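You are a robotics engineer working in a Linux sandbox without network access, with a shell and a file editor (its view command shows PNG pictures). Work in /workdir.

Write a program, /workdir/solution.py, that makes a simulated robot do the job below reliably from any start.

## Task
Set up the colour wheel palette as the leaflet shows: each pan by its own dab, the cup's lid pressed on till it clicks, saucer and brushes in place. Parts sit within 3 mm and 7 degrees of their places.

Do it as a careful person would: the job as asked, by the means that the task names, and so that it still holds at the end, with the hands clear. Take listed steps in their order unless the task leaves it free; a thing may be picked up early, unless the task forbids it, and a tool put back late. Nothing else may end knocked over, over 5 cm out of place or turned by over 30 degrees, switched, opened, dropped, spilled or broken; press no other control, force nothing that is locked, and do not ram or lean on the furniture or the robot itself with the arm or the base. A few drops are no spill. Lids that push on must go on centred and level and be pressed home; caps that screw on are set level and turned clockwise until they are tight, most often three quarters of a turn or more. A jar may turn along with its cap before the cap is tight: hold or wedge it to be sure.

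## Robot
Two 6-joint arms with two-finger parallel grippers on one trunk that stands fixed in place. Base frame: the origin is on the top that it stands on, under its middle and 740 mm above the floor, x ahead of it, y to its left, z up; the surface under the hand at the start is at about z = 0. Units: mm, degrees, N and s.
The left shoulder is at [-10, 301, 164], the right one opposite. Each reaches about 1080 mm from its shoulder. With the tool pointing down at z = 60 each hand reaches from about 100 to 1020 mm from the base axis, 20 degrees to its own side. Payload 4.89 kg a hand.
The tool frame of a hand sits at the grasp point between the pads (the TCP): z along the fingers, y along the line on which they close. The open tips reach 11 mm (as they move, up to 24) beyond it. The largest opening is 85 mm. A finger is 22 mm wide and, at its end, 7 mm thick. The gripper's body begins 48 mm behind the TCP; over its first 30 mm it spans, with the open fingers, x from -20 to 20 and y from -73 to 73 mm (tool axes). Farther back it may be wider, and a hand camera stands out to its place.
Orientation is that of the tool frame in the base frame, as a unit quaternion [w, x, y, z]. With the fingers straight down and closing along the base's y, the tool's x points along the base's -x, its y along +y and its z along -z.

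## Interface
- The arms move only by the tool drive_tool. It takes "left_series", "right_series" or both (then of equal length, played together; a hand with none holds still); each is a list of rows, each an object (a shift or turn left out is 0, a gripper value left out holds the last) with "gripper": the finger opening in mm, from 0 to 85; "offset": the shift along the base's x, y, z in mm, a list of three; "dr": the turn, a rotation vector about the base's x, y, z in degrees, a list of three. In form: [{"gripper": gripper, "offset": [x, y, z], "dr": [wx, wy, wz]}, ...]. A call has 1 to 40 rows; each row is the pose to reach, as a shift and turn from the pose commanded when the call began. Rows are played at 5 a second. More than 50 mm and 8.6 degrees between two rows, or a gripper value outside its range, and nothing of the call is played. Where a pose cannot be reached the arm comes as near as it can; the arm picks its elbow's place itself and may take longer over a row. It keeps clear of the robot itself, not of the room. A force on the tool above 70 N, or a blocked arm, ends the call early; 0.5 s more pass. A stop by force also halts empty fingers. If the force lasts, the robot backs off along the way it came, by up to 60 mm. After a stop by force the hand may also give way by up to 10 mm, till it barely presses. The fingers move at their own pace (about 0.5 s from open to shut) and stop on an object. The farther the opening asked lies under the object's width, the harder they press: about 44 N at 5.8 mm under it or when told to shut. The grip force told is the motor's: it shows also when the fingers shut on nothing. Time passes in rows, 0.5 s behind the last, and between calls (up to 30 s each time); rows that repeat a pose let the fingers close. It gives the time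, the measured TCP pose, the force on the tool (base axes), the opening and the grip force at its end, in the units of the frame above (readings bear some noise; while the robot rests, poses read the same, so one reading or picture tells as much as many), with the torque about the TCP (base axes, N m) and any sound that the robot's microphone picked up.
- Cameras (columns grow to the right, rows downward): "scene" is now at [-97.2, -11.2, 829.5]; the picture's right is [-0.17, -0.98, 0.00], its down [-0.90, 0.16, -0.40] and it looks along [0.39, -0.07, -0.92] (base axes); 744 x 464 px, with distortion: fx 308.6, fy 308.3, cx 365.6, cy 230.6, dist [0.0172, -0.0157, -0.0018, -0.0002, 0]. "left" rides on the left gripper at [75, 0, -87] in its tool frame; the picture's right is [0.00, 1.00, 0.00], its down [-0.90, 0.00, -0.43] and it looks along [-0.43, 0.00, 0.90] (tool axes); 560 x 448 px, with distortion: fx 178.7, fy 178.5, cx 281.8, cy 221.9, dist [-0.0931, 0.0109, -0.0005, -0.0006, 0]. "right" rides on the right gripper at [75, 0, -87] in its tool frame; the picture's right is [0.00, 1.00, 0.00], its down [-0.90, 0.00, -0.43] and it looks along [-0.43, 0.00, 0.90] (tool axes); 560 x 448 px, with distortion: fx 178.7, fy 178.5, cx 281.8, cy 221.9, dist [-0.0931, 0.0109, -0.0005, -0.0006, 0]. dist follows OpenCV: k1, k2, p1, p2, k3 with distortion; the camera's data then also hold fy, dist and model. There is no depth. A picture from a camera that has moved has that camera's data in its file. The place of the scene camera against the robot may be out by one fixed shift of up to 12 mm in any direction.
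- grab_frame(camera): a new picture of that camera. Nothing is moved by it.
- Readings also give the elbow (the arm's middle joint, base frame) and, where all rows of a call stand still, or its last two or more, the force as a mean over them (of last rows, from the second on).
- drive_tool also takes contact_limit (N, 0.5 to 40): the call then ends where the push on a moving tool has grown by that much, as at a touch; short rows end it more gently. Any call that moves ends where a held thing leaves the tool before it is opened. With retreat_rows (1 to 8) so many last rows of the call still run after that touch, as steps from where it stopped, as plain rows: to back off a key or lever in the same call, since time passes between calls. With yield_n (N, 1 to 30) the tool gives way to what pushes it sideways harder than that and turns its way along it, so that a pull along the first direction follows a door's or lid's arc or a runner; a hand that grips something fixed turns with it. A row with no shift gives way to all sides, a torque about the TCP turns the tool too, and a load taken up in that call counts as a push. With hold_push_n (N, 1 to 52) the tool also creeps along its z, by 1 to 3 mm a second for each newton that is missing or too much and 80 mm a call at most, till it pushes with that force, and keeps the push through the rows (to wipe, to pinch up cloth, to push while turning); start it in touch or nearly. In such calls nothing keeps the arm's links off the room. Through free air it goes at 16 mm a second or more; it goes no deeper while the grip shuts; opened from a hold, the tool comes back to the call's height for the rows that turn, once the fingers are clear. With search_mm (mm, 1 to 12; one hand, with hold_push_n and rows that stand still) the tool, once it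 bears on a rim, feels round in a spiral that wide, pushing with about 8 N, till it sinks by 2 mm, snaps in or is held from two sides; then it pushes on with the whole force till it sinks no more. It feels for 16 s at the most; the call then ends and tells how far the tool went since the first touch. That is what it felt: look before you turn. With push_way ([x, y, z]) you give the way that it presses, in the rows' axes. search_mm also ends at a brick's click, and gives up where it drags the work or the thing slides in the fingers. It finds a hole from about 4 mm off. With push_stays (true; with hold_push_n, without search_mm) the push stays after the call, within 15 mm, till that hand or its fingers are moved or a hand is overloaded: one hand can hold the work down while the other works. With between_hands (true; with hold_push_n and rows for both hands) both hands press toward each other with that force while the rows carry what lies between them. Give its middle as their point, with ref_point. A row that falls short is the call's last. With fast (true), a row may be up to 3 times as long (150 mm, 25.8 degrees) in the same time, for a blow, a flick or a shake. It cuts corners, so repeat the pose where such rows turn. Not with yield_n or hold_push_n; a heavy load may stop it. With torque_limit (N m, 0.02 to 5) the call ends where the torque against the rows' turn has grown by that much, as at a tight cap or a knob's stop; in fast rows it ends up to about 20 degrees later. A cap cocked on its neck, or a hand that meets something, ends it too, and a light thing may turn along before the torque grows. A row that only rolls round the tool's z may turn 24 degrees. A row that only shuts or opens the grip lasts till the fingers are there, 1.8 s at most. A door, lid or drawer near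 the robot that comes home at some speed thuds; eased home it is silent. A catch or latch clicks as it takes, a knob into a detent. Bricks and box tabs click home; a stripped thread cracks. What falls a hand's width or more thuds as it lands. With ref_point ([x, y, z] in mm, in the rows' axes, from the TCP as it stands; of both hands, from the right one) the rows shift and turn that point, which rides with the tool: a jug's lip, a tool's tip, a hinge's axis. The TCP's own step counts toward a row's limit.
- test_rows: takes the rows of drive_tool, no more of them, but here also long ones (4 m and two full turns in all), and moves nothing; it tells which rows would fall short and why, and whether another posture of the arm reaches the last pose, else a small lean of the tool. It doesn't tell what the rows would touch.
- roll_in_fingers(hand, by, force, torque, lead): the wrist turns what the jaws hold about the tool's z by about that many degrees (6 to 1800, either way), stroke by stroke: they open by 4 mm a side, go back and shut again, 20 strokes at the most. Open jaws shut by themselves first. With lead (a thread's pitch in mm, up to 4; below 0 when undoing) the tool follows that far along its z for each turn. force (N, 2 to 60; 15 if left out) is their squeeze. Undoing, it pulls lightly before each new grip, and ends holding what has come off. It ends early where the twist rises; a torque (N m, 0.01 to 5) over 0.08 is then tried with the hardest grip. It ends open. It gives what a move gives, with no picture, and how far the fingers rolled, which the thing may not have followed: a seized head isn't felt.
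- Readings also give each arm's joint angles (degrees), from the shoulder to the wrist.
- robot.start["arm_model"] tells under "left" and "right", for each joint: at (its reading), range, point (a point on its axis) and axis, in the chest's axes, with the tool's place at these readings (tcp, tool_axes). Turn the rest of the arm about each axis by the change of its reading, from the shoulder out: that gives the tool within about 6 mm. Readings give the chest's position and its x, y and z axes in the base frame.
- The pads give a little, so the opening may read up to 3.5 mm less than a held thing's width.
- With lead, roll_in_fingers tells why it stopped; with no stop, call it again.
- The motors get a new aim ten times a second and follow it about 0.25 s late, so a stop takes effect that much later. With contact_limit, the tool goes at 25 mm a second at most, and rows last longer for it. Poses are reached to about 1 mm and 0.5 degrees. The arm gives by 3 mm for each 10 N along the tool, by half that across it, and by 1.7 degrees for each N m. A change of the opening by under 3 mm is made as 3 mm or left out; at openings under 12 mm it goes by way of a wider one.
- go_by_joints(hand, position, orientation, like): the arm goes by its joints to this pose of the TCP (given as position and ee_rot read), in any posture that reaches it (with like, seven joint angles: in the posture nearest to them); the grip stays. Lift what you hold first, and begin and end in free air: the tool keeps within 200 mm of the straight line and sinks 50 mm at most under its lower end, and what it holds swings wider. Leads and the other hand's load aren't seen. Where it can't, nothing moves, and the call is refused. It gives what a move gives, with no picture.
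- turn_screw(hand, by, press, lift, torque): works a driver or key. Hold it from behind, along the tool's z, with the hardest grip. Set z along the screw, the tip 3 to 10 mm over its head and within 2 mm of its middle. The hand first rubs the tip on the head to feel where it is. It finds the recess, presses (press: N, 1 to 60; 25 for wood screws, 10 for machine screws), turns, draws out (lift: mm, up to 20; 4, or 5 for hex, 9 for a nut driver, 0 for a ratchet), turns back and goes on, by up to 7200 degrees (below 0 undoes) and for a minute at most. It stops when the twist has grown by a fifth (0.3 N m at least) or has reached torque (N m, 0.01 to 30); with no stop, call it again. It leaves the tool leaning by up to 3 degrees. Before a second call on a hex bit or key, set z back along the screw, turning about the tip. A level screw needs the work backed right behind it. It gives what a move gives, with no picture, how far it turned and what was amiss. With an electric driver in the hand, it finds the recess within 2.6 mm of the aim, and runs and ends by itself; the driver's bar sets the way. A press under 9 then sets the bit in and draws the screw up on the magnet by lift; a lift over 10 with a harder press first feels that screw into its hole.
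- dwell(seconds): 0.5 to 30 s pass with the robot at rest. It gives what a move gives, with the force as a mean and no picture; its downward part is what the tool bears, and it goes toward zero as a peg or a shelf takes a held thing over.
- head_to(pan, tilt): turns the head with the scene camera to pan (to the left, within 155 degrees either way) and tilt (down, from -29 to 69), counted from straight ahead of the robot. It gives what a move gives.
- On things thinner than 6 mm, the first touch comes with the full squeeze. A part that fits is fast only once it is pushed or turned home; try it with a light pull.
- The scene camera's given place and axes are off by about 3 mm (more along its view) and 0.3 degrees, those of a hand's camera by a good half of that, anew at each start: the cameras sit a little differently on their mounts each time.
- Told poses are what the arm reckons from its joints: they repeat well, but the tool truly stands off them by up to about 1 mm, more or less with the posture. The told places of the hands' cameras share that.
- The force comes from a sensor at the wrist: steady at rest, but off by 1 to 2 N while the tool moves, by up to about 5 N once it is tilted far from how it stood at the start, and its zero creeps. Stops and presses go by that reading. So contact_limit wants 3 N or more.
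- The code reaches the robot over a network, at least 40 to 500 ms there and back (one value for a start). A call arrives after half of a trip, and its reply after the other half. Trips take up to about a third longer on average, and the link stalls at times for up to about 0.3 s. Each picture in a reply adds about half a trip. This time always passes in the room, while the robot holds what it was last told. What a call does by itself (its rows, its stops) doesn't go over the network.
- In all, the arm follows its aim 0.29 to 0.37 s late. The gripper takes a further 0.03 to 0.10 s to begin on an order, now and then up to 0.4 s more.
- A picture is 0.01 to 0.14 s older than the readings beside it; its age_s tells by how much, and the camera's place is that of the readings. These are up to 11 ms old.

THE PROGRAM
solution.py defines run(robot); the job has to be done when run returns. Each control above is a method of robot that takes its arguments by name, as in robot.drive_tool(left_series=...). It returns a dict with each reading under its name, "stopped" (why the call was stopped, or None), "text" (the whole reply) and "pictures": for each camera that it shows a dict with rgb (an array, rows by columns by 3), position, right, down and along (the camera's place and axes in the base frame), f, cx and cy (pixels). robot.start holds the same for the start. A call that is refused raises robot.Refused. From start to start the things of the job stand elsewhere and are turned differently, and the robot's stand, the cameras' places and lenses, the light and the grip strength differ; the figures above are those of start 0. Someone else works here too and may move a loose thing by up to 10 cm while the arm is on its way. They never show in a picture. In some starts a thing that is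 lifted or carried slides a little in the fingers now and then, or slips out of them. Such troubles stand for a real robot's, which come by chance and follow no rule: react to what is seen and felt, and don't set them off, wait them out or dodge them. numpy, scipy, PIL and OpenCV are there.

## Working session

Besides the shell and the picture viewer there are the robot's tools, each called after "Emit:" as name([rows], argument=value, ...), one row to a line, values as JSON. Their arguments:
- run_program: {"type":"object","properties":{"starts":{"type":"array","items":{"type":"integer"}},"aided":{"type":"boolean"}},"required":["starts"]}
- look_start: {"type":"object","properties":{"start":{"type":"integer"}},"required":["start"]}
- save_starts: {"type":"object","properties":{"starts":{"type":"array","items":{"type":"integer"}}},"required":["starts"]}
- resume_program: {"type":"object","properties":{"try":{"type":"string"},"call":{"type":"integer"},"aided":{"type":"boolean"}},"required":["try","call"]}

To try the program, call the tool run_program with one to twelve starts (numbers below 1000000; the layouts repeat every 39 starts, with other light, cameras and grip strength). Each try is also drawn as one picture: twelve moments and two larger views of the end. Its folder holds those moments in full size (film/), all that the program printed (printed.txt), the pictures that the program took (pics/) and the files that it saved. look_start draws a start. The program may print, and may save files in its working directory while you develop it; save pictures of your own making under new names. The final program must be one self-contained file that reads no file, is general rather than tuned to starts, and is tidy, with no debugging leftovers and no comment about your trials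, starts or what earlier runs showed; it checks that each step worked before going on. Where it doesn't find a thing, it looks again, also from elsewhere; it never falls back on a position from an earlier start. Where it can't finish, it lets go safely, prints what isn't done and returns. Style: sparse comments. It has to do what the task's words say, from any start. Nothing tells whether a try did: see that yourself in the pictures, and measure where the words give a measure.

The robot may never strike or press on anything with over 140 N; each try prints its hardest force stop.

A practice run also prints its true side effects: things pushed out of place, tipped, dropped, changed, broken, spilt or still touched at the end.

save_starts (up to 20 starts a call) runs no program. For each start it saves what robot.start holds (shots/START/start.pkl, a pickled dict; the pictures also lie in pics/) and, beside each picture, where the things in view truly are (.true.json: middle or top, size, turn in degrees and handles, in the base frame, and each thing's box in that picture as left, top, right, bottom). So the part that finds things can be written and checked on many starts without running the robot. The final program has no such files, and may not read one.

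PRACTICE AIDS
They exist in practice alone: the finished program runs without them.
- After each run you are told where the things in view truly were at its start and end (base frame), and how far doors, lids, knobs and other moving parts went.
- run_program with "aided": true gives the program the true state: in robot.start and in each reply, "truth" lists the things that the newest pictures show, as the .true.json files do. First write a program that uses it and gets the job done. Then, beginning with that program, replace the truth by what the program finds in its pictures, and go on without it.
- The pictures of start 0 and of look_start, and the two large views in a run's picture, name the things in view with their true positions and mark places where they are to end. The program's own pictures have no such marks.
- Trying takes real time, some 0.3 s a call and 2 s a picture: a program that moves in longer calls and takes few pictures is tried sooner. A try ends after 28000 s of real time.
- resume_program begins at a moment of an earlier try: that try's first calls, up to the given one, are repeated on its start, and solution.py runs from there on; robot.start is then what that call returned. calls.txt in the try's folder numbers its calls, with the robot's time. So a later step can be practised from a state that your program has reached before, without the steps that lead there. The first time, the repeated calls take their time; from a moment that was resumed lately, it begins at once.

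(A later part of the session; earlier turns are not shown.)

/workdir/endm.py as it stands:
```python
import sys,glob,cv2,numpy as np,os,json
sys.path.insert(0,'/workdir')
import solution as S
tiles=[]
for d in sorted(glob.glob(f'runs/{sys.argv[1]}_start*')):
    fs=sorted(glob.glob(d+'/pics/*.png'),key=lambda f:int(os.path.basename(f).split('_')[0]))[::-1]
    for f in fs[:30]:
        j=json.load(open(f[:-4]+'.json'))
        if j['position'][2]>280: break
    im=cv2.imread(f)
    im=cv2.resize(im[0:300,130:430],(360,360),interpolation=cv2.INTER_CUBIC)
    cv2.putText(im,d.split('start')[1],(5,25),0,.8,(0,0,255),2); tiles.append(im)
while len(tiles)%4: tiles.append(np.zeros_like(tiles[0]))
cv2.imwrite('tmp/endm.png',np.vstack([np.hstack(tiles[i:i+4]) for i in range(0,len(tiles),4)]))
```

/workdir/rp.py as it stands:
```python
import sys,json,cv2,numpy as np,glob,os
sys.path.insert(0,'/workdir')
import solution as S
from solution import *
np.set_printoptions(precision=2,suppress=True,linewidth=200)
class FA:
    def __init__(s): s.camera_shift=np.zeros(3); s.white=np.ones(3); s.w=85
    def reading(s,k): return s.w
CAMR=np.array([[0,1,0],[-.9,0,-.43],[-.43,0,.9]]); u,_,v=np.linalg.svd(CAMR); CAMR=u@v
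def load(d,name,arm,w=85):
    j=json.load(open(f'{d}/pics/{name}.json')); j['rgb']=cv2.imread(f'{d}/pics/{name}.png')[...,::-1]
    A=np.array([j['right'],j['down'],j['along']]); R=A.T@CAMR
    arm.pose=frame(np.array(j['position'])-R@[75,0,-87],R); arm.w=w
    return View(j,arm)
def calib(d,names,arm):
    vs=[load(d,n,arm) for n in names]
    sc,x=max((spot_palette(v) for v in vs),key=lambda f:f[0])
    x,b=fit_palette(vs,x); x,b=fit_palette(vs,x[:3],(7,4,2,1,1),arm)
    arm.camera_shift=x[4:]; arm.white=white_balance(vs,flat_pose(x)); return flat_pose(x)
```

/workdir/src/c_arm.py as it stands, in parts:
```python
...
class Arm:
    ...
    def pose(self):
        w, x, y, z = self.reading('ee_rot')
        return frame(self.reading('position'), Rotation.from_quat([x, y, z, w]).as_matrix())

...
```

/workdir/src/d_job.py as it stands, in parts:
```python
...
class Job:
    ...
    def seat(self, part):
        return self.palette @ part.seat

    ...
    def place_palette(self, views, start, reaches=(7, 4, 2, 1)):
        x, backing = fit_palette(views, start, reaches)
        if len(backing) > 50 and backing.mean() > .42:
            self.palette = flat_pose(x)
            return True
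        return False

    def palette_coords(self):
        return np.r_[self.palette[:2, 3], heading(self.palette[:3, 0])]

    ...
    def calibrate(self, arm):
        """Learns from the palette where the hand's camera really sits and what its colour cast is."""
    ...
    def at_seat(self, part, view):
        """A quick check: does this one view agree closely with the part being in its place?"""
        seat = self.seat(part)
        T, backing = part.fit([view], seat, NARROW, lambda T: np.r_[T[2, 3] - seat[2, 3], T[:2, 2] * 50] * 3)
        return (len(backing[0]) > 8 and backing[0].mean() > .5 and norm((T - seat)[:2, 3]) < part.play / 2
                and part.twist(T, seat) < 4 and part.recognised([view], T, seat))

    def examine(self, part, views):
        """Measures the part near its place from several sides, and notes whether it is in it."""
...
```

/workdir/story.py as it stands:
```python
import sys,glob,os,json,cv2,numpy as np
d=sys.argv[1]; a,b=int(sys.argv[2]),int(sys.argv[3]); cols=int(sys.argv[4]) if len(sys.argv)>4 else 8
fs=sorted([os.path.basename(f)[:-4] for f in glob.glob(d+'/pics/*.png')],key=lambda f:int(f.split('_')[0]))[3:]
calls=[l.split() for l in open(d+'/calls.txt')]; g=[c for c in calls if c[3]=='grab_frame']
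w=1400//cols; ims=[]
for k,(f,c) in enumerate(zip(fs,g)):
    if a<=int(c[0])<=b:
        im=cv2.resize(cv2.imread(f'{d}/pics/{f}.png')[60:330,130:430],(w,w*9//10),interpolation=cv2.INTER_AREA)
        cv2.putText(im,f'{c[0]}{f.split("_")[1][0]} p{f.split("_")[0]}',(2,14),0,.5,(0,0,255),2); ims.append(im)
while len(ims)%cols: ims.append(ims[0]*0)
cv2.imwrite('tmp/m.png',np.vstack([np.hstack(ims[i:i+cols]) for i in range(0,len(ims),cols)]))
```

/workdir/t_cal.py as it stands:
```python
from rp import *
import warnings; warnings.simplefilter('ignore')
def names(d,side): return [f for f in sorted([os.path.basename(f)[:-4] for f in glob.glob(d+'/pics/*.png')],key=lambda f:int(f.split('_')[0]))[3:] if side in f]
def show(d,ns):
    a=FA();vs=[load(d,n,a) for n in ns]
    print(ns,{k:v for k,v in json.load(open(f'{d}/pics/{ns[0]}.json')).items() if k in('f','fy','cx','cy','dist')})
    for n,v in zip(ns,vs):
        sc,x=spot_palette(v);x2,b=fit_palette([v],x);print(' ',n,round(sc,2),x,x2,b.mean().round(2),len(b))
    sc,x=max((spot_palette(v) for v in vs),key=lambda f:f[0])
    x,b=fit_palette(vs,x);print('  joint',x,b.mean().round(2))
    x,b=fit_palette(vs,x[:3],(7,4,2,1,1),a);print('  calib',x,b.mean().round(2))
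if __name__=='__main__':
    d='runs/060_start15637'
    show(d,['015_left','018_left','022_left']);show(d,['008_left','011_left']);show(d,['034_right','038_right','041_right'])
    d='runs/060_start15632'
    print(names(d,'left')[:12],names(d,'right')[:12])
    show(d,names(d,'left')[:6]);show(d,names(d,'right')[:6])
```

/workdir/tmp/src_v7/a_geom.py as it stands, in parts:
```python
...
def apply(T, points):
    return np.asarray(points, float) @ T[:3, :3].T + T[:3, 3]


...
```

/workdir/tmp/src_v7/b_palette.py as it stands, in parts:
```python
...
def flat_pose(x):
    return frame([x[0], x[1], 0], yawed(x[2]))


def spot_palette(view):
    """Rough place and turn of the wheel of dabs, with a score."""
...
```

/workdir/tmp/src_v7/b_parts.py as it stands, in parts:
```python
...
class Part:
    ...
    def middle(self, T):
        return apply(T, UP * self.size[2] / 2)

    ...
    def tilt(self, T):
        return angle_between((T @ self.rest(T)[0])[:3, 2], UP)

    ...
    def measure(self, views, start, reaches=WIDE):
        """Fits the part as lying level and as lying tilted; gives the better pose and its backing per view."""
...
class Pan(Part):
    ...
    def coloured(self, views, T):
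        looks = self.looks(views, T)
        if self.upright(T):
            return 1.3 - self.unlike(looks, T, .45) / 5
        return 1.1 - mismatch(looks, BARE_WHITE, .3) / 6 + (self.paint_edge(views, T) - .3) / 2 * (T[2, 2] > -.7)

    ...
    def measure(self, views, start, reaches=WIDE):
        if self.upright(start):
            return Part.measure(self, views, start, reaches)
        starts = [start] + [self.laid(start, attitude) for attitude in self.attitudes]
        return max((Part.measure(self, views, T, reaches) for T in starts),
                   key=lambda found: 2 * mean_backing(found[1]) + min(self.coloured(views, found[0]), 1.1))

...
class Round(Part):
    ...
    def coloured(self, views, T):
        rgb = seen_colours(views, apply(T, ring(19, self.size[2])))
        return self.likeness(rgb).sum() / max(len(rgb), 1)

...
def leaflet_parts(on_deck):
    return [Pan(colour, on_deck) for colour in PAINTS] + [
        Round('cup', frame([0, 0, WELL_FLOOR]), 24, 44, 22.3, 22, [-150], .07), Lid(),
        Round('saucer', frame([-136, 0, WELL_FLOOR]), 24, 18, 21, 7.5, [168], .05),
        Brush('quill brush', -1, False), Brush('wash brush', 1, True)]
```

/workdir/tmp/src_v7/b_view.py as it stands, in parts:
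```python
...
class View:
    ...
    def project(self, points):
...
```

Emit:
run_program(starts=[19500,19501,19503,19505,19506,19507,19511,19514,19531,19533,19536,19537])

```text
start 19500: the program ran to its end; ended at 917 s after 655 calls; force stops 0; side effects: none; picture: runs/062_start19500/film.png
truly, at the start (base frame, mm): colour wheel palette middle [226.0, -9.0, 18.0], turned -1.0 degrees; blue paint pan middle [203.0, 404.0, 12.0], turned 172.0 degrees; orange paint pan middle [178.0, 287.0, 12.0], turned -69.0 degrees; black paint pan middle [188.0, 211.0, 14.0], turned -74.0 degrees; green paint pan middle [260.0, 332.0, 14.0], turned -49.0 degrees; pink paint pan middle [314.0, 292.0, 14.0], turned -154.0 degrees; grey paint pan middle [307.0, 163.0, 8.0], turned -5.0 degrees; red paint pan middle [215.0, -206.0, 11.0], turned 0.0 degrees; teal paint pan middle [171.0, -291.0, 11.0], turned -107.0 degrees; brown paint pan middle [187.0, -422.0, 14.0], turned -23.0 degrees; yellow paint pan middle [301.0, -208.0, 12.0], turned 101.0 degrees; purple paint pan middle [246.0, -331.0, 14.0], turned -68.0 degrees; beige paint pan middle [293.0, -437.0, 11.0], turned 168.0 degrees; wash brush middle [362.0, -332.0, 76.0], turned -90.0 degrees; quill brush middle [362.0, -394.0, 76.0], turned -90.0 degrees; water cup middle [412.0, 261.0, 27.0], turned -38.0 degrees
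truly, at the end (base frame, mm): colour wheel palette middle [224.0, -8.0, 18.0], turned 1.0 degrees; blue paint pan middle [272.0, -69.0, 17.0], turned -59.0 degrees; orange paint pan middle [270.0, 55.0, 17.0], turned -119.0 degrees; black paint pan middle [173.0, 28.0, 17.0], turned -29.0 degrees; green paint pan middle [200.0, -70.0, 17.0], turned 61.0 degrees; pink paint pan middle [307.0, -7.0, 17.0], turned -179.0 degrees; grey paint pan middle [199.0, 54.0, 17.0], turned -59.0 degrees; red paint pan middle [297.0, 29.0, 17.0], turned 30.0 degrees; teal paint pan middle [236.0, -79.0, 17.0], turned -89.0 degrees; brown paint pan middle [163.0, -9.0, 17.0], turned 1.0 degrees; yellow paint pan middle [235.0, 64.0, 17.0], turned 91.0 degrees; purple paint pan middle [298.0, -43.0, 17.0], turned -29.0 degrees; beige paint pan middle [173.0, -44.0, 17.0], turned -149.0 degrees; wash brush middle [359.0, 27.0, 79.0], turned -92.0 degrees; quill brush middle [359.0, -39.0, 79.0], turned -90.0 degrees; water cup middle [235.0, -8.0, 31.0], turned -37.0 degrees
yellow pan: it slipped out of the fingers
pink pan: stopped while lifting
saucer: it is not where it was
Everything is in its place.

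start 19501: the program ran to its end; ended at 792 s after 547 calls; force stops 0; side effects: none; picture: runs/062_start19501/film.png
truly, at the start (base frame, mm): colour wheel palette middle [302.0, -20.0, 18.0], turned -90.0 degrees; blue paint pan middle [207.0, 335.0, 14.0], turned 179.0 degrees; orange paint pan middle [188.0, 265.0, 14.0], turned 178.0 degrees; black paint pan middle [184.0, 213.0, 14.0], turned -28.0 degrees; green paint pan middle [257.0, 345.0, 14.0], turned 170.0 degrees; pink paint pan middle [300.0, 277.0, 14.0], turned 126.0 degrees; grey paint pan middle [248.0, 164.0, 11.0], turned -6.0 degrees; red paint pan middle [181.0, -208.0, 12.0], turned -81.0 degrees; teal paint pan middle [175.0, -315.0, 12.0], turned -138.0 degrees; brown paint pan middle [184.0, -418.0, 14.0], turned -80.0 degrees; yellow paint pan middle [324.0, -236.0, 14.0], turned 44.0 degrees; purple paint pan middle [287.0, -320.0, 14.0], turned -9.0 degrees; beige paint pan middle [307.0, -439.0, 11.0], turned -24.0 degrees; wash brush middle [362.0, -332.0, 76.0], turned -90.0 degrees; quill brush middle [362.0, -394.0, 76.0], turned -90.0 degrees; water cup middle [411.0, 231.0, 27.0], turned -64.0 degrees
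truly, at the end (base frame, mm): colour wheel palette middle [302.0, -21.0, 18.0], turned -91.0 degrees; blue paint pan middle [238.0, -68.0, 17.0], turned 29.0 degrees; orange paint pan middle [364.0, -69.0, 17.0], turned 149.0 degrees; black paint pan middle [339.0, 30.0, 17.0], turned -120.0 degrees; green paint pan middle [240.0, 4.0, 17.0], turned 149.0 degrees; pink paint pan middle [300.0, -104.0, 17.0], turned 90.0 degrees; grey paint pan middle [365.0, 3.0, 17.0], turned 29.0 degrees; red paint pan middle [337.0, -95.0, 17.0], turned -61.0 degrees; teal paint pan middle [230.0, -32.0, 17.0], turned 179.0 degrees; brown paint pan middle [302.0, 39.0, 17.0], turned 89.0 degrees; yellow paint pan middle [373.0, -33.0, 17.0], turned -1.0 degrees; purple paint pan middle [265.0, -94.0, 17.0], turned 59.0 degrees; beige paint pan middle [267.0, 31.0, 17.0], turned -61.0 degrees; wash brush middle [334.0, -157.0, 79.0], turned -81.0 degrees; quill brush middle [267.0, -156.0, 79.0], turned -65.0 degrees; water cup middle [302.0, -33.0, 31.0], turned -52.0 degrees
Everything is in its place.

start 19503: the program ran to its end; ended at 784 s after 559 calls; force stops 0; side effects: none; picture: runs/062_start19503/film.png
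truly, at the start (base frame, mm): colour wheel palette middle [328.0, -28.0, 18.0], turned -91.0 degrees; blue paint pan middle [180.0, 338.0, 14.0], turned -143.0 degrees; orange paint pan middle [192.0, 254.0, 14.0], turned -139.0 degrees; black paint pan middle [236.0, 182.0, 14.0], turned 126.0 degrees; green paint pan middle [276.0, 374.0, 14.0], turned -56.0 degrees; pink paint pan middle [282.0, 282.0, 14.0], turned 4.0 degrees; grey paint pan middle [289.0, 214.0, 14.0], turned 9.0 degrees; red paint pan middle [185.0, -229.0, 14.0], turned -121.0 degrees; teal paint pan middle [214.0, -324.0, 14.0], turned -8.0 degrees; brown paint pan middle [219.0, -392.0, 14.0], turned 6.0 degrees; yellow paint pan middle [243.0, -277.0, 14.0], turned -10.0 degrees; purple paint pan middle [299.0, -329.0, 14.0], turned 76.0 degrees; beige paint pan middle [278.0, -430.0, 13.0], turned 100.0 degrees; wash brush middle [360.0, -327.0, 76.0], turned -86.0 degrees; quill brush middle [364.0, -389.0, 76.0], turned -86.0 degrees; water cup middle [365.0, 255.0, 28.0], turned -105.0 degrees
truly, at the end (base frame, mm): colour wheel palette middle [325.0, -27.0, 18.0], turned -90.0 degrees; blue paint pan middle [263.0, -75.0, 17.0], turned 31.0 degrees; orange paint pan middle [388.0, -74.0, 17.0], turned 150.0 degrees; black paint pan middle [361.0, 24.0, 17.0], turned 61.0 degrees; green paint pan middle [263.0, -3.0, 17.0], turned -30.0 degrees; pink paint pan middle [325.0, -111.0, 17.0], turned -91.0 degrees; grey paint pan middle [388.0, -2.0, 17.0], turned 30.0 degrees; red paint pan middle [361.0, -101.0, 17.0], turned -60.0 degrees; teal paint pan middle [253.0, -39.0, 17.0], turned 0.0 degrees; brown paint pan middle [325.0, 33.0, 17.0], turned -90.0 degrees; yellow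 paint pan middle [398.0, -38.0, 17.0], turned 0.0 degrees; purple paint pan middle [289.0, -101.0, 17.0], turned 60.0 degrees; beige paint pan middle [290.0, 24.0, 17.0], turned 120.0 degrees; wash brush middle [359.0, -161.0, 79.0], turned -97.0 degrees; quill brush middle [292.0, -162.0, 79.0], turned -36.0 degrees; water cup middle [326.0, -38.0, 31.0], turned -116.0 degrees
Everything is in its place.

start 19505: the program ran to its end; ended at 775 s after 538 calls; force stops 0; side effects: none; picture: runs/062_start19505/film.png
truly, at the start (base frame, mm): colour wheel palette middle [316.0, -18.0, 18.0], turned -91.0 degrees; blue paint pan middle [212.0, 390.0, 13.0], turned -41.0 degrees; orange paint pan middle [178.0, 252.0, 13.0], turned -25.0 degrees; black paint pan middle [237.0, 224.0, 14.0], turned 158.0 degrees; green paint pan middle [259.0, 330.0, 14.0], turned -54.0 degrees; pink paint pan middle [287.0, 280.0, 14.0], turned -1.0 degrees; grey paint pan middle [287.0, 212.0, 14.0], turned 4.0 degrees; red paint pan middle [197.0, -213.0, 8.0], turned -142.0 degrees; teal paint pan middle [214.0, -342.0, 14.0], turned -16.0 degrees; brown paint pan middle [233.0, -414.0, 14.0], turned 89.0 degrees; yellow paint pan middle [272.0, -295.0, 14.0], turned 79.0 degrees; purple paint pan middle [316.0, -343.0, 14.0], turned -36.0 degrees; beige paint pan middle [280.0, -415.0, 14.0], turned 7.0 degrees; wash brush middle [358.0, -364.0, 76.0], turned -94.0 degrees; quill brush middle [354.0, -426.0, 76.0], turned -94.0 degrees; water cup middle [379.0, 196.0, 28.0], turned 5.0 degrees
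truly, at the end (base frame, mm): colour wheel palette middle [315.0, -19.0, 18.0], turned -91.0 degrees; blue paint pan middle [251.0, -66.0, 17.0], turned 29.0 degrees; orange paint pan middle [376.0, -67.0, 17.0], turned 148.0 degrees; black paint pan middle [352.0, 31.0, 17.0], turned -121.0 degrees; green paint pan middle [253.0, 7.0, 17.0], turned -30.0 degrees; pink paint pan middle [313.0, -103.0, 17.0], turned -91.0 degrees; grey paint pan middle [377.0, 4.0, 17.0], turned 29.0 degrees; red paint pan middle [349.0, -94.0, 17.0], turned -61.0 degrees; teal paint pan middle [243.0, -29.0, 17.0], turned -1.0 degrees; brown paint pan middle [315.0, 41.0, 17.0], turned 89.0 degrees; yellow paint pan middle [386.0, -32.0, 17.0], turned -1.0 degrees; purple paint pan middle [278.0, -92.0, 17.0], turned 59.0 degrees; beige paint pan middle [280.0, 32.0, 17.0], turned 119.0 degrees; wash brush middle [346.0, -155.0, 79.0], turned -84.0 degrees; quill brush middle [279.0, -153.0, 79.0], turned -84.0 degrees; water cup middle [314.0, -31.0, 31.0], turned 14.0 degrees
Everything is in its place.

start 19506: the program ran to its end; ended at 990 s after 600 calls; force stops 0; side effects: none; picture: runs/062_start19506/film.png
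truly, at the start (base frame, mm): colour wheel palette middle [300.0, -10.0, 18.0], turned 98.0 degrees; blue paint pan middle [236.0, 339.0, 14.0], turned -71.0 degrees; orange paint pan middle [217.0, 280.0, 14.0], turned 2.0 degrees; black paint pan middle [243.0, 231.0, 14.0], turned -94.0 degrees; green paint pan middle [287.0, 348.0, 14.0], turned -13.0 degrees; pink paint pan middle [287.0, 280.0, 14.0], turned -1.0 degrees; grey paint pan middle [287.0, 212.0, 14.0], turned 4.0 degrees; red paint pan middle [190.0, -253.0, 14.0], turned 26.0 degrees; teal paint pan middle [236.0, -324.0, 14.0], turned -118.0 degrees; brown paint pan middle [243.0, -380.0, 14.0], turned -67.0 degrees; yellow paint pan middle [270.0, -247.0, 14.0], turned 127.0 degrees; purple paint pan middle [308.0, -324.0, 14.0], turned -54.0 degrees; beige paint pan middle [284.0, -438.0, 11.0], turned -38.0 degrees; wash brush middle [362.0, -332.0, 76.0], turned -90.0 degrees; quill brush middle [362.0, -394.0, 76.0], turned -90.0 degrees; water cup middle [372.0, 202.0, 28.0], turned -72.0 degrees
truly, at the end (base frame, mm): colour wheel palette middle [298.0, -12.0, 18.0], turned 98.0 degrees; blue paint pan middle [353.0, 45.0, 17.0], turned -141.0 degrees; orange paint pan middle [230.0, 27.0, 17.0], turned -22.0 degrees; black paint pan middle [270.0, -67.0, 17.0], turned -112.0 degrees; green paint pan middle [363.0, -27.0, 17.0], turned -22.0 degrees; pink paint pan middle [286.0, 71.0, 17.0], turned -82.0 degrees; grey paint pan middle [240.0, -45.0, 17.0], turned 38.0 degrees; red paint pan middle [252.0, 57.0, 17.0], turned 128.0 degrees; teal paint pan middle [368.0, 10.0, 17.0], turned 8.0 degrees; brown paint pan middle [307.0, -72.0, 17.0], turned -82.0 degrees; yellow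 paint pan middle [226.0, -10.0, 17.0], turned -171.0 degrees; purple paint pan middle [323.0, 66.0, 17.0], turned 68.0 degrees; beige paint pan middle [341.0, -57.0, 17.0], turned -52.0 degrees; wash brush middle [246.0, 118.0, 79.0], turned -90.0 degrees; quill brush middle [312.0, 128.0, 79.0], turned -92.0 degrees; water cup middle [296.0, 1.0, 31.0], turned -93.0 degrees
pink pan: stopped in row 5 (left hand): the held thing left the tool; the commanded pose is now the measured one
beige pan: it does not go in
Everything is in its place.

start 19507: the program ran to its end; ended at 884 s after 580 calls; force stops 0; side effects: none; picture: runs/062_start19507/film.png
truly, at the start (base frame, mm): colour wheel palette middle [302.0, -20.0, 18.0], turned -90.0 degrees; blue paint pan middle [207.0, 335.0, 14.0], turned 178.0 degrees; orange paint pan middle [247.0, 283.0, 14.0], turned 2.0 degrees; black paint pan middle [214.0, 223.0, 14.0], turned 9.0 degrees; green paint pan middle [292.0, 401.0, 12.0], turned -124.0 degrees; pink paint pan middle [332.0, 275.0, 14.0], turned 74.0 degrees; grey paint pan middle [284.0, 219.0, 14.0], turned 0.0 degrees; red paint pan middle [217.0, -252.0, 14.0], turned 1.0 degrees; teal paint pan middle [168.0, -334.0, 11.0], turned 89.0 degrees; brown paint pan middle [216.0, -419.0, 14.0], turned 19.0 degrees; yellow paint pan middle [308.0, -246.0, 14.0], turned 67.0 degrees; purple paint pan middle [240.0, -316.0, 14.0], turned 25.0 degrees; beige paint pan middle [287.0, -388.0, 14.0], turned 11.0 degrees; wash brush middle [362.0, -332.0, 76.0], turned -90.0 degrees; quill brush middle [362.0, -394.0, 76.0], turned -90.0 degrees; water cup middle [369.0, 184.0, 28.0], turned -57.0 degrees
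truly, at the end (base frame, mm): colour wheel palette middle [302.0, -20.0, 18.0], turned -90.0 degrees; blue paint pan middle [239.0, -68.0, 17.0], turned 30.0 degrees; orange paint pan middle [364.0, -68.0, 17.0], turned -30.0 degrees; black paint pan middle [338.0, 30.0, 17.0], turned -120.0 degrees; green paint pan middle [240.0, 4.0, 17.0], turned 150.0 degrees; pink paint pan middle [302.0, -104.0, 17.0], turned -90.0 degrees; grey paint pan middle [364.0, 4.0, 17.0], turned 30.0 degrees; red paint pan middle [338.0, -94.0, 17.0], turned 120.0 degrees; teal paint pan middle [230.0, -32.0, 17.0], turned 0.0 degrees; brown paint pan middle [302.0, 40.0, 17.0], turned -90.0 degrees; yellow paint pan middle [374.0, -32.0, 17.0], turned 0.0 degrees; purple paint pan middle [266.0, -95.0, 17.0], turned 60.0 degrees; beige paint pan middle [266.0, 30.0, 17.0], turned 120.0 degrees; wash brush middle [335.0, -155.0, 79.0], turned -79.0 degrees; quill brush middle [269.0, -155.0, 79.0], turned -40.0 degrees; water cup middle [302.0, -32.0, 31.0], turned -47.0 degrees
Everything is in its place.

start 19511: the program ran to its end; ended at 755 s after 585 calls; force stops 0; side effects: none; picture: runs/062_start19511/film.png
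truly, at the start (base frame, mm): colour wheel palette middle [318.0, -109.0, 18.0], turned -89.0 degrees; blue paint pan middle [207.0, 282.0, 14.0], turned 152.0 degrees; orange paint pan middle [215.0, 186.0, 14.0], turned 2.0 degrees; black paint pan middle [229.0, 102.0, 14.0], turned -67.0 degrees; green paint pan middle [266.0, 231.0, 14.0], turned 162.0 degrees; pink paint pan middle [285.0, 186.0, 14.0], turned -1.0 degrees; grey paint pan middle [285.0, 118.0, 14.0], turned 4.0 degrees; red paint pan middle [246.0, -305.0, 11.0], turned 170.0 degrees; teal paint pan middle [211.0, -449.0, 14.0], turned 112.0 degrees; brown paint pan middle [173.0, -509.0, 12.0], turned -14.0 degrees; yellow paint pan middle [287.0, -352.0, 14.0], turned -8.0 degrees; purple paint pan middle [301.0, -405.0, 14.0], turned -144.0 degrees; beige paint pan middle [326.0, -510.0, 14.0], turned -113.0 degrees; wash brush middle [362.0, -432.0, 76.0], turned -90.0 degrees; quill brush middle [362.0, -494.0, 76.0], turned -90.0 degrees; water cup middle [395.0, 170.0, 28.0], turned 46.0 degrees
truly, at the end (base frame, mm): colour wheel palette middle [319.0, -109.0, 18.0], turned -89.0 degrees; blue paint pan middle [257.0, -157.0, 17.0], turned -150.0 degrees; orange paint pan middle [382.0, -156.0, 17.0], turned -29.0 degrees; black paint pan middle [354.0, -58.0, 17.0], turned -119.0 degrees; green paint pan middle [256.0, -86.0, 17.0], turned 150.0 degrees; pink paint pan middle [320.0, -192.0, 17.0], turned -90.0 degrees; grey paint pan middle [381.0, -84.0, 17.0], turned 31.0 degrees; red paint pan middle [355.0, -182.0, 17.0], turned 121.0 degrees; teal paint pan middle [247.0, -121.0, 17.0], turned -179.0 degrees; brown paint pan middle [318.0, -49.0, 17.0], turned -89.0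 degrees; yellow paint pan middle [390.0, -120.0, 17.0], turned 1.0 degrees; purple paint pan middle [284.0, -184.0, 17.0], turned -119.0 degrees; beige paint pan middle [282.0, -59.0, 17.0], turned -59.0 degrees; wash brush middle [354.0, -243.0, 79.0], turned -100.0 degrees; quill brush middle [287.0, -244.0, 79.0], turned -100.0 degrees; water cup middle [319.0, -120.0, 31.0], turned 35.0 degrees
Everything is in its place.

start 19514: the program ran to its end; ended at 809 s after 572 calls; force stops 0; side effects: none; picture: runs/062_start19514/film.png
truly, at the start (base frame, mm): colour wheel palette middle [316.0, -13.0, 18.0], turned -86.0 degrees; blue paint pan middle [206.0, 312.0, 14.0], turned 16.0 degrees; orange paint pan middle [209.0, 273.0, 14.0], turned 5.0 degrees; black paint pan middle [200.0, 209.0, 14.0], turned 51.0 degrees; green paint pan middle [297.0, 396.0, 11.0], turned 93.0 degrees; pink paint pan middle [262.0, 289.0, 14.0], turned 91.0 degrees; grey paint pan middle [254.0, 182.0, 14.0], turned -168.0 degrees; red paint pan middle [173.0, -264.0, 12.0], turned 48.0 degrees; teal paint pan middle [186.0, -322.0, 14.0], turned 1.0 degrees; brown paint pan middle [228.0, -414.0, 14.0], turned -156.0 degrees; yellow paint pan middle [257.0, -287.0, 14.0], turned -127.0 degrees; purple paint pan middle [248.0, -362.0, 14.0], turned 32.0 degrees; beige paint pan middle [340.0, -438.0, 11.0], turned -38.0 degrees; wash brush middle [362.0, -332.0, 76.0], turned -90.0 degrees; quill brush middle [362.0, -394.0, 76.0], turned -90.0 degrees; water cup middle [350.0, 235.0, 28.0], turned -138.0 degrees
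truly, at the end (base frame, mm): colour wheel palette middle [317.0, -15.0, 18.0], turned -87.0 degrees; blue paint pan middle [257.0, -66.0, 17.0], turned -147.0 degrees; orange paint pan middle [382.0, -59.0, 17.0], turned -27.0 degrees; black paint pan middle [351.0, 38.0, 17.0], turned 63.0 degrees; green paint pan middle [253.0, 6.0, 17.0], turned 154.0 degrees; pink paint pan middle [321.0, -99.0, 17.0], turned 93.0 degrees; grey paint pan middle [378.0, 12.0, 17.0], turned -147.0 degrees; red paint pan middle [357.0, -87.0, 17.0], turned 123.0 degrees; teal paint pan middle [246.0, -31.0, 17.0], turned -177.0 degrees; brown paint pan middle [314.0, 45.0, 17.0], turned 93.0 degrees; yellow paint pan middle [389.0, -23.0, 17.0], turned -177.0 degrees; purple paint pan middle [284.0, -91.0, 17.0], turned 63.0 degrees; beige paint pan middle [278.0, 34.0, 17.0], turned -57.0 degrees; wash brush middle [357.0, -148.0, 79.0], turned -98.0 degrees; quill brush middle [290.0, -152.0, 79.0], turned -97.0 degrees; water cup middle [318.0, -26.0, 31.0], turned -166.0 degrees
Everything is in its place.

start 19531: the program ran to its end; ended at 1142 s after 644 calls; force stops 0; side effects: none; picture: runs/062_start19531/film.png
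truly, at the start (base frame, mm): colour wheel palette middle [301.0, -16.0, 18.0], turned -90.0 degrees; blue paint pan middle [226.0, 338.0, 14.0], turned 130.0 degrees; orange paint pan middle [220.0, 285.0, 14.0], turned -3.0 degrees; black paint pan middle [215.0, 217.0, 14.0], turned 7.0 degrees; green paint pan middle [291.0, 397.0, 12.0], turned -103.0 degrees; pink paint pan middle [290.0, 279.0, 14.0], turned -6.0 degrees; grey paint pan middle [284.0, 212.0, 14.0], turned -1.0 degrees; red paint pan middle [182.0, -227.0, 14.0], turned -114.0 degrees; teal paint pan middle [227.0, -291.0, 14.0], turned 101.0 degrees; brown paint pan middle [210.0, -415.0, 14.0], turned 41.0 degrees; yellow paint pan middle [280.0, -252.0, 14.0], turned -13.0 degrees; purple paint pan middle [273.0, -320.0, 14.0], turned -14.0 degrees; beige paint pan middle [285.0, -365.0, 14.0], turned 162.0 degrees; wash brush middle [347.0, -338.0, 76.0], turned -95.0 degrees; quill brush middle [341.0, -400.0, 76.0], turned -95.0 degrees; water cup middle [388.0, 220.0, 28.0], turned 54.0 degrees
truly, at the end (base frame, mm): colour wheel palette middle [298.0, -16.0, 18.0], turned -90.0 degrees; blue paint pan middle [236.0, -64.0, 17.0], turned 31.0 degrees; orange paint pan middle [360.0, -63.0, 17.0], turned -30.0 degrees; black paint pan middle [334.0, 35.0, 17.0], turned -120.0 degrees; green paint pan middle [236.0, 8.0, 17.0], turned 150.0 degrees; pink paint pan middle [298.0, -99.0, 17.0], turned -90.0 degrees; grey paint pan middle [360.0, 9.0, 17.0], turned 30.0 degrees; red paint pan middle [334.0, -90.0, 17.0], turned -59.0 degrees; teal paint pan middle [226.0, -27.0, 17.0], turned -180.0 degrees; brown paint pan middle [298.0, 45.0, 17.0], turned 90.0 degrees; yellow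 paint pan middle [370.0, -28.0, 17.0], turned 0.0 degrees; purple paint pan middle [263.0, -90.0, 17.0], turned 61.0 degrees; beige paint pan middle [262.0, 34.0, 17.0], turned 120.0 degrees; wash brush middle [332.0, -152.0, 79.0], turned -105.0 degrees; quill brush middle [265.0, -151.0, 79.0], turned -45.0 degrees; water cup middle [298.0, -28.0, 31.0], turned 45.0 degrees
teal pan: the hand stopped short of the grip
grey pan: it is not where it was
brown pan: stopped in row 13 (right hand): the held thing left the tool; the commanded pose is now the measured one
Everything is in its place.

start 19533: the program ran to its end; ended at 782 s after 551 calls; force stops 0; side effects: none; picture: runs/062_start19533/film.png
truly, at the start (base frame, mm): colour wheel palette middle [325.0, -136.0, 18.0], turned -89.0 degrees; blue paint pan middle [180.0, 293.0, 14.0], turned 121.0 degrees; orange paint pan middle [200.0, 242.0, 14.0], turned 89.0 degrees; black paint pan middle [204.0, 129.0, 14.0], turned 46.0 degrees; green paint pan middle [288.0, 290.0, 14.0], turned 173.0 degrees; pink paint pan middle [313.0, 258.0, 14.0], turned 148.0 degrees; grey paint pan middle [259.0, 141.0, 14.0], turned -4.0 degrees; red paint pan middle [182.0, -306.0, 12.0], turned 91.0 degrees; teal paint pan middle [217.0, -420.0, 14.0], turned -12.0 degrees; brown paint pan middle [195.0, -533.0, 12.0], turned 106.0 degrees; yellow paint pan middle [287.0, -352.0, 14.0], turned -8.0 degrees; purple paint pan middle [311.0, -418.0, 14.0], turned 23.0 degrees; beige paint pan middle [287.0, -488.0, 14.0], turned 11.0 degrees; wash brush middle [362.0, -432.0, 76.0], turned -90.0 degrees; quill brush middle [362.0, -494.0, 76.0], turned -90.0 degrees; water cup middle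 [324.0, 185.0, 28.0], turned 91.0 degrees
truly, at the end (base frame, mm): colour wheel palette middle [325.0, -136.0, 18.0], turned -89.0 degrees; blue paint pan middle [263.0, -186.0, 17.0], turned -149.0 degrees; orange paint pan middle [388.0, -182.0, 17.0], turned 151.0 degrees; black paint pan middle [359.0, -85.0, 17.0], turned 62.0 degrees; green paint pan middle [262.0, -113.0, 17.0], turned 151.0 degrees; pink paint pan middle [326.0, -220.0, 17.0], turned -89.0 degrees; grey paint pan middle [386.0, -111.0, 17.0], turned 31.0 degrees; red paint pan middle [362.0, -210.0, 17.0], turned 121.0 degrees; teal paint pan middle [254.0, -150.0, 17.0], turned 1.0 degrees; brown paint pan middle [324.0, -76.0, 17.0], turned 91.0 degrees; yellow paint pan middle [397.0, -146.0, 17.0], turned 1.0 degrees; purple paint pan middle [290.0, -211.0, 17.0], turned 61.0 degrees; beige paint pan middle [288.0, -87.0, 17.0], turned 121.0 degrees; wash brush middle [361.0, -271.0, 79.0], turned -59.0 degrees; quill brush middle [294.0, -273.0, 79.0], turned -99.0 degrees; water cup middle [325.0, -148.0, 31.0], turned 90.0 degrees
lid: it slipped out of the fingers
Everything is in its place.

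start 19536: the program ran to its end; ended at 891 s after 579 calls; force stops 0; side effects: none; picture: runs/062_start19536/film.png
truly, at the start (base frame, mm): colour wheel palette middle [302.0, -20.0, 18.0], turned -90.0 degrees; blue paint pan middle [216.0, 396.0, 12.0], turned 30.0 degrees; orange paint pan middle [226.0, 245.0, 14.0], turned -180.0 degrees; black paint pan middle [173.0, 225.0, 11.0], turned 87.0 degrees; green paint pan middle [249.0, 323.0, 14.0], turned 33.0 degrees; pink paint pan middle [287.0, 280.0, 14.0], turned -1.0 degrees; grey paint pan middle [288.0, 178.0, 14.0], turned -130.0 degrees; red paint pan middle [208.0, -220.0, 14.0], turned -53.0 degrees; teal paint pan middle [241.0, -303.0, 14.0], turned -171.0 degrees; brown paint pan middle [210.0, -375.0, 14.0], turned -17.0 degrees; yellow paint pan middle [297.0, -216.0, 13.0], turned 137.0 degrees; purple paint pan middle [309.0, -311.0, 14.0], turned -16.0 degrees; beige paint pan middle [322.0, -425.0, 14.0], turned -150.0 degrees; wash brush middle [379.0, -344.0, 76.0], turned -94.0 degrees; quill brush middle [375.0, -406.0, 76.0], turned -94.0 degrees; water cup middle [373.0, 213.0, 28.0], turned -5.0 degrees
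truly, at the end (base frame, mm): colour wheel palette middle [302.0, -21.0, 18.0], turned -89.0 degrees; blue paint pan middle [239.0, -69.0, 17.0], turned 30.0 degrees; orange paint pan middle [365.0, -68.0, 17.0], turned 150.0 degrees; black paint pan middle [337.0, 31.0, 17.0], turned -120.0 degrees; green paint pan middle [239.0, 3.0, 17.0], turned -29.0 degrees; pink paint pan middle [302.0, -104.0, 17.0], turned -90.0 degrees; grey paint pan middle [364.0, 4.0, 17.0], turned -149.0 degrees; red paint pan middle [338.0, -95.0, 17.0], turned -60.0 degrees; teal paint pan middle [230.0, -33.0, 17.0], turned -180.0 degrees; brown paint pan middle [301.0, 39.0, 17.0], turned 91.0 degrees; yellow paint pan middle [373.0, -32.0, 17.0], turned -180.0 degrees; purple paint pan middle [266.0, -95.0, 17.0], turned 60.0 degrees; beige paint pan middle [265.0, 30.0, 17.0], turned -59.0 degrees; wash brush middle [336.0, -156.0, 79.0], turned -104.0 degrees; quill brush middle [269.0, -157.0, 79.0], turned -103.0 degrees; water cup middle [302.0, -32.0, 31.0], turned -32.0 degrees
cup: it is not where it was
Everything is in its place.

start 19537: the program ran to its end; ended at 1099 s after 721 calls; force stops 0; side effects: none; picture: runs/062_start19537/film.png
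truly, at the start (base frame, mm): colour wheel palette middle [235.0, -29.0, 18.0], turned -2.0 degrees; blue paint pan middle [198.0, 311.0, 14.0], turned 13.0 degrees; orange paint pan middle [205.0, 255.0, 14.0], turned 90.0 degrees; black paint pan middle [226.0, 178.0, 14.0], turned 24.0 degrees; green paint pan middle [207.0, 363.0, 12.0], turned -11.0 degrees; pink paint pan middle [281.0, 259.0, 14.0], turned 10.0 degrees; grey paint pan middle [296.0, 219.0, 14.0], turned 1.0 degrees; red paint pan middle [234.0, -207.0, 8.0], turned 178.0 degrees; teal paint pan middle [237.0, -302.0, 14.0], turned -98.0 degrees; brown paint pan middle [226.0, -399.0, 14.0], turned 50.0 degrees; yellow paint pan middle [294.0, -262.0, 14.0], turned -12.0 degrees; purple paint pan middle [296.0, -309.0, 14.0], turned -154.0 degrees; beige paint pan middle [285.0, -397.0, 14.0], turned 7.0 degrees; wash brush middle [363.0, -346.0, 76.0], turned -94.0 degrees; quill brush middle [359.0, -408.0, 76.0], turned -94.0 degrees; water cup middle [398.0, 220.0, 28.0], turned 82.0 degrees
truly, at the end (base frame, mm): colour wheel palette middle [233.0, -30.0, 18.0], turned -2.0 degrees; blue paint pan middle [279.0, -93.0, 17.0], turned 118.0 degrees; orange paint pan middle [282.0, 31.0, 17.0], turned 58.0 degrees; black paint pan middle [183.0, 8.0, 17.0], turned -32.0 degrees; green paint pan middle [207.0, -92.0, 17.0], turned -122.0 degrees; pink paint pan middle [317.0, -32.0, 17.0], turned -2.0 degrees; grey paint pan middle [211.0, 33.0, 17.0], turned -62.0 degrees; red paint pan middle [308.0, 4.0, 17.0], turned -152.0 degrees; teal paint pan middle [243.0, -102.0, 17.0], turned -92.0 degrees; brown paint pan middle [173.0, -28.0, 17.0], turned -1.0 degrees; yellow paint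 pan middle [247.0, 42.0, 17.0], turned 88.0 degrees; purple paint pan middle [306.0, -67.0, 17.0], turned 148.0 degrees; beige paint pan middle [181.0, -64.0, 17.0], turned 28.0 degrees; wash brush middle [369.0, 0.0, 79.0], turned -93.0 degrees; quill brush middle [367.0, -66.0, 79.0], turned -75.0 degrees; water cup middle [244.0, -31.0, 31.0], turned 81.0 degrees
Not done: saucer
```

```bash
cd /workdir && python3 endm.py 062; python3 story.py runs/062_start19537 440 721 9
```

```text
(no output)
```

View /workdir/tmp/endm.png

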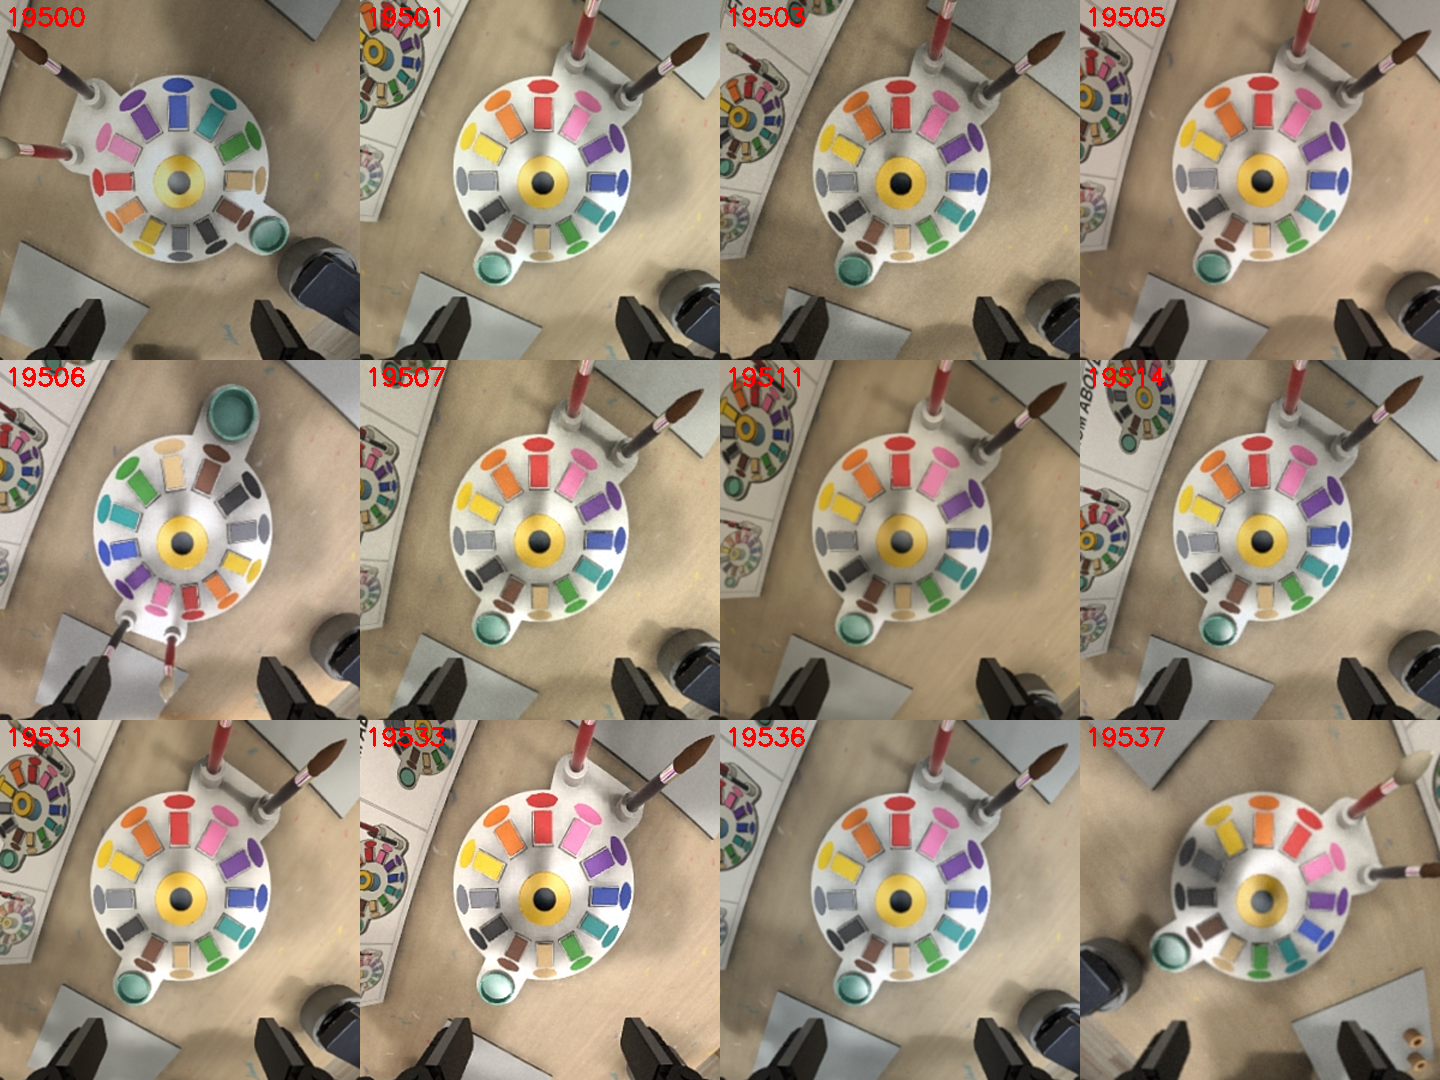

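View /workdir/tmp/m.png

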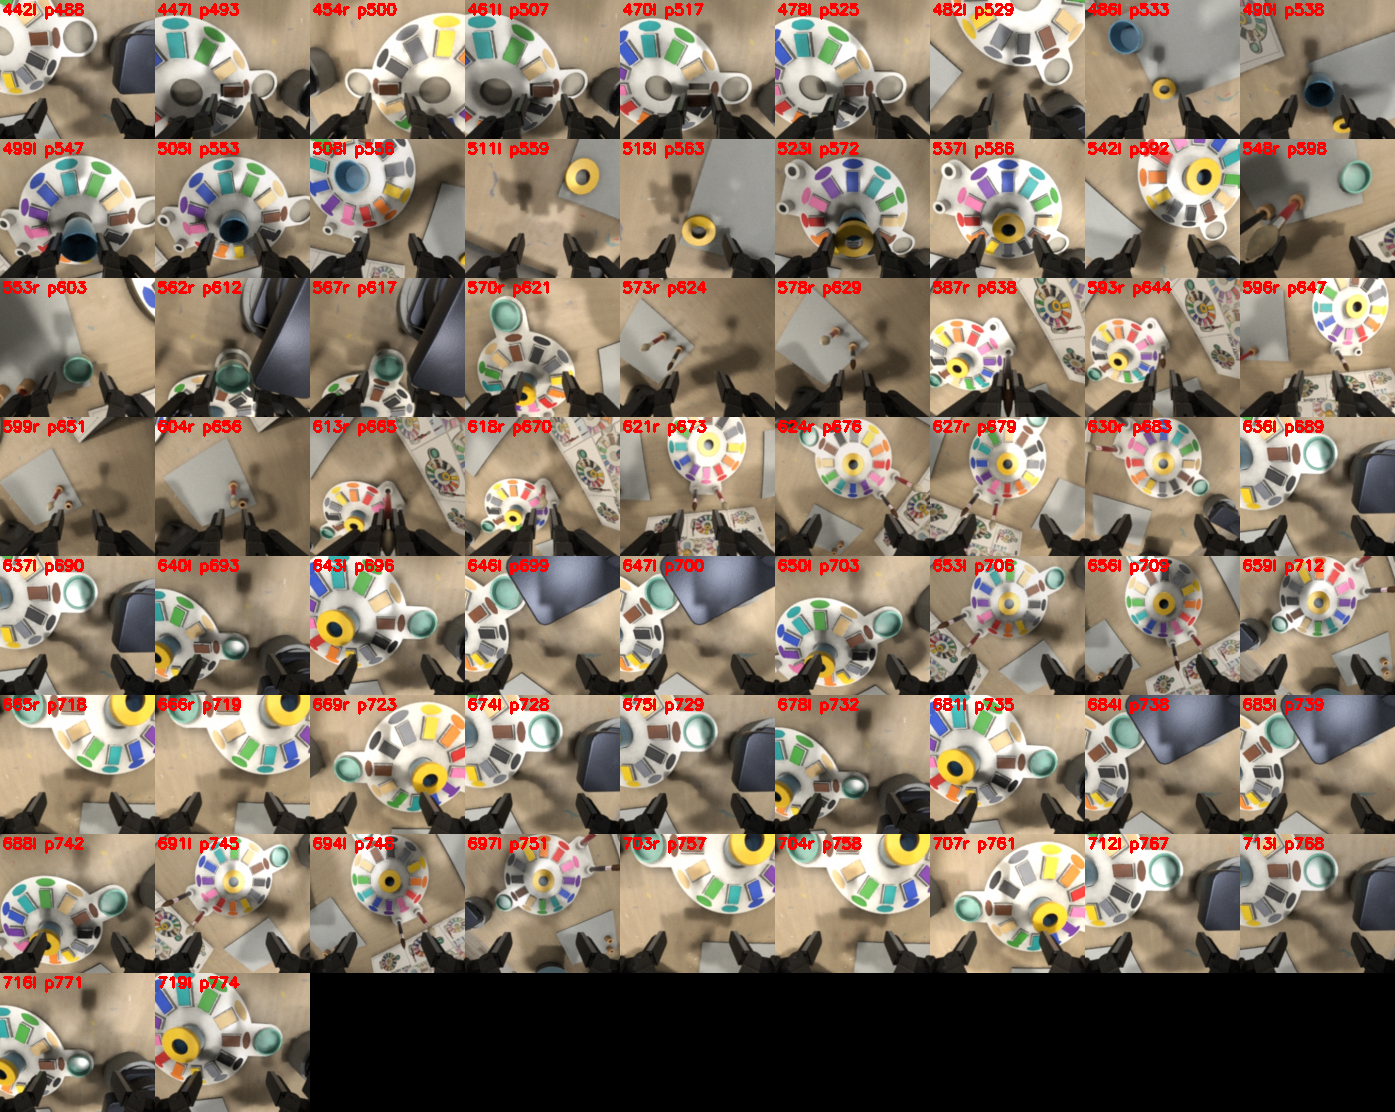

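```bash
cd /workdir && cat > t_sau.py <<'E'
from t_cal import *
d='runs/062_start19537'
arms={}
for side in ('left','right'):
    a=FA();a.name=side;vs=[]
    for n in names(d,side)[:14]:
        v=load(d,n,a)
        if abs(a.pose[2,3]-125)<3 and len(vs)<3: vs.append(v)
    j=Job.__new__(Job);j.palette=flat_pose(spot_palette(vs[0])[1]);j.circle_palette=lambda arm:vs;j.calibrate(a);arms[side]=a;print(side,a.camera_shift,a.white)
j.parts=leaflet_parts(j.on_deck);s=j.parts[14];ims=[]
for side,ns in (('right',['617','621']),('right',['676','679','683']),('left',['690','693']),('left',['690','693','696']),('left',['700','703']),('left',['706','709','712']),('right',['719','723']),('left',['729','732','735']),('left',['690','696','703','700'])):
    vs=[load(d,f'{n}_{side}',arms[side],40 if int(n) not in (676,679,683,706,709,712) else 85) for n in ns]
    j.place_palette(vs,j.palette_coords());seat=j.seat(s)
    T,b=s.measure(vs,seat);j.examine(s,vs)
    print(ns,(s.middle(T)-s.middle(seat)),'tilt',s.tilt(T).round(1),b,round(s.coloured(vs,T),2),'done',s.done,[bool(j.at_seat(s,v)) for v in vs])
    for n,v in zip(ns,vs):
        if len(ims)<18:
            im=cv2.imread(f'{d}/pics/{n}_{side}.png');c=v.project(s.middle(seat)[None])[0].astype(int);k=4
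            im=cv2.resize(im,None,fx=k,fy=k,interpolation=cv2.INTER_CUBIC)
            for p in v.project(apply(seat,s.solid))[::2]: cv2.circle(im,tuple(((p+.5)*k).astype(int)),1,(0,0,255),-1)
            ims.append(cv2.resize(cv2.getRectSubPix(im,(340,340),tuple(map(float,c*k))),(233,233)))
cv2.imwrite('tmp/m.png',np.vstack([np.hstack(ims[i:i+6]) for i in (0,6,12)]))
E
python3 t_sau.py
```

```text
left [ 0.27 -0.31  1.26] [1.03 1.01 0.96]
right [ 0.12  1.53 -2.35] [1.06 1.01 0.93]
['617', '621'] [-0.32 -0.25 -0.54] tilt 0.1 [0.61 0.59] 1.0 done True [True, True]
['676', '679', '683'] [-1.17 -0.63 -1.  ] tilt 11.0 [0.39 0.43 0.39] 0.75 done False [False, False, False]
['690', '693'] [-0.75 -2.91  1.36] tilt 14.5 [0.31 0.47] 0.8 done False [False, False]
['690', '693', '696'] [ 0.44 -2.87  0.83] tilt 24.0 [0.34 0.28 0.33] 0.73 done False [False, False, False]
['700', '703'] [-0.64 -0.56 -0.85] tilt 0.1 [0.51 0.54] 0.91 done True [True, True]
['706', '709', '712'] [-0.21 -0.4   0.99] tilt 10.1 [0.51 0.43 0.56] 0.75 done True [False, False, False]
['719', '723'] [-0.34 -0.8  -0.22] tilt 0.1 [0.55 0.53] 0.99 done True [True, True]
['729', '732', '735'] [ 0.3  -2.83  0.99] tilt 23.9 [0.34 0.3  0.38] 0.75 done False [False, False, False]
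['690', '696', '703', '700'] [ 0.06 -0.58 -2.59] tilt 0.1 [0.29 0.28 0.32 0.38] 0.87 done True [False, False, True, True]
```

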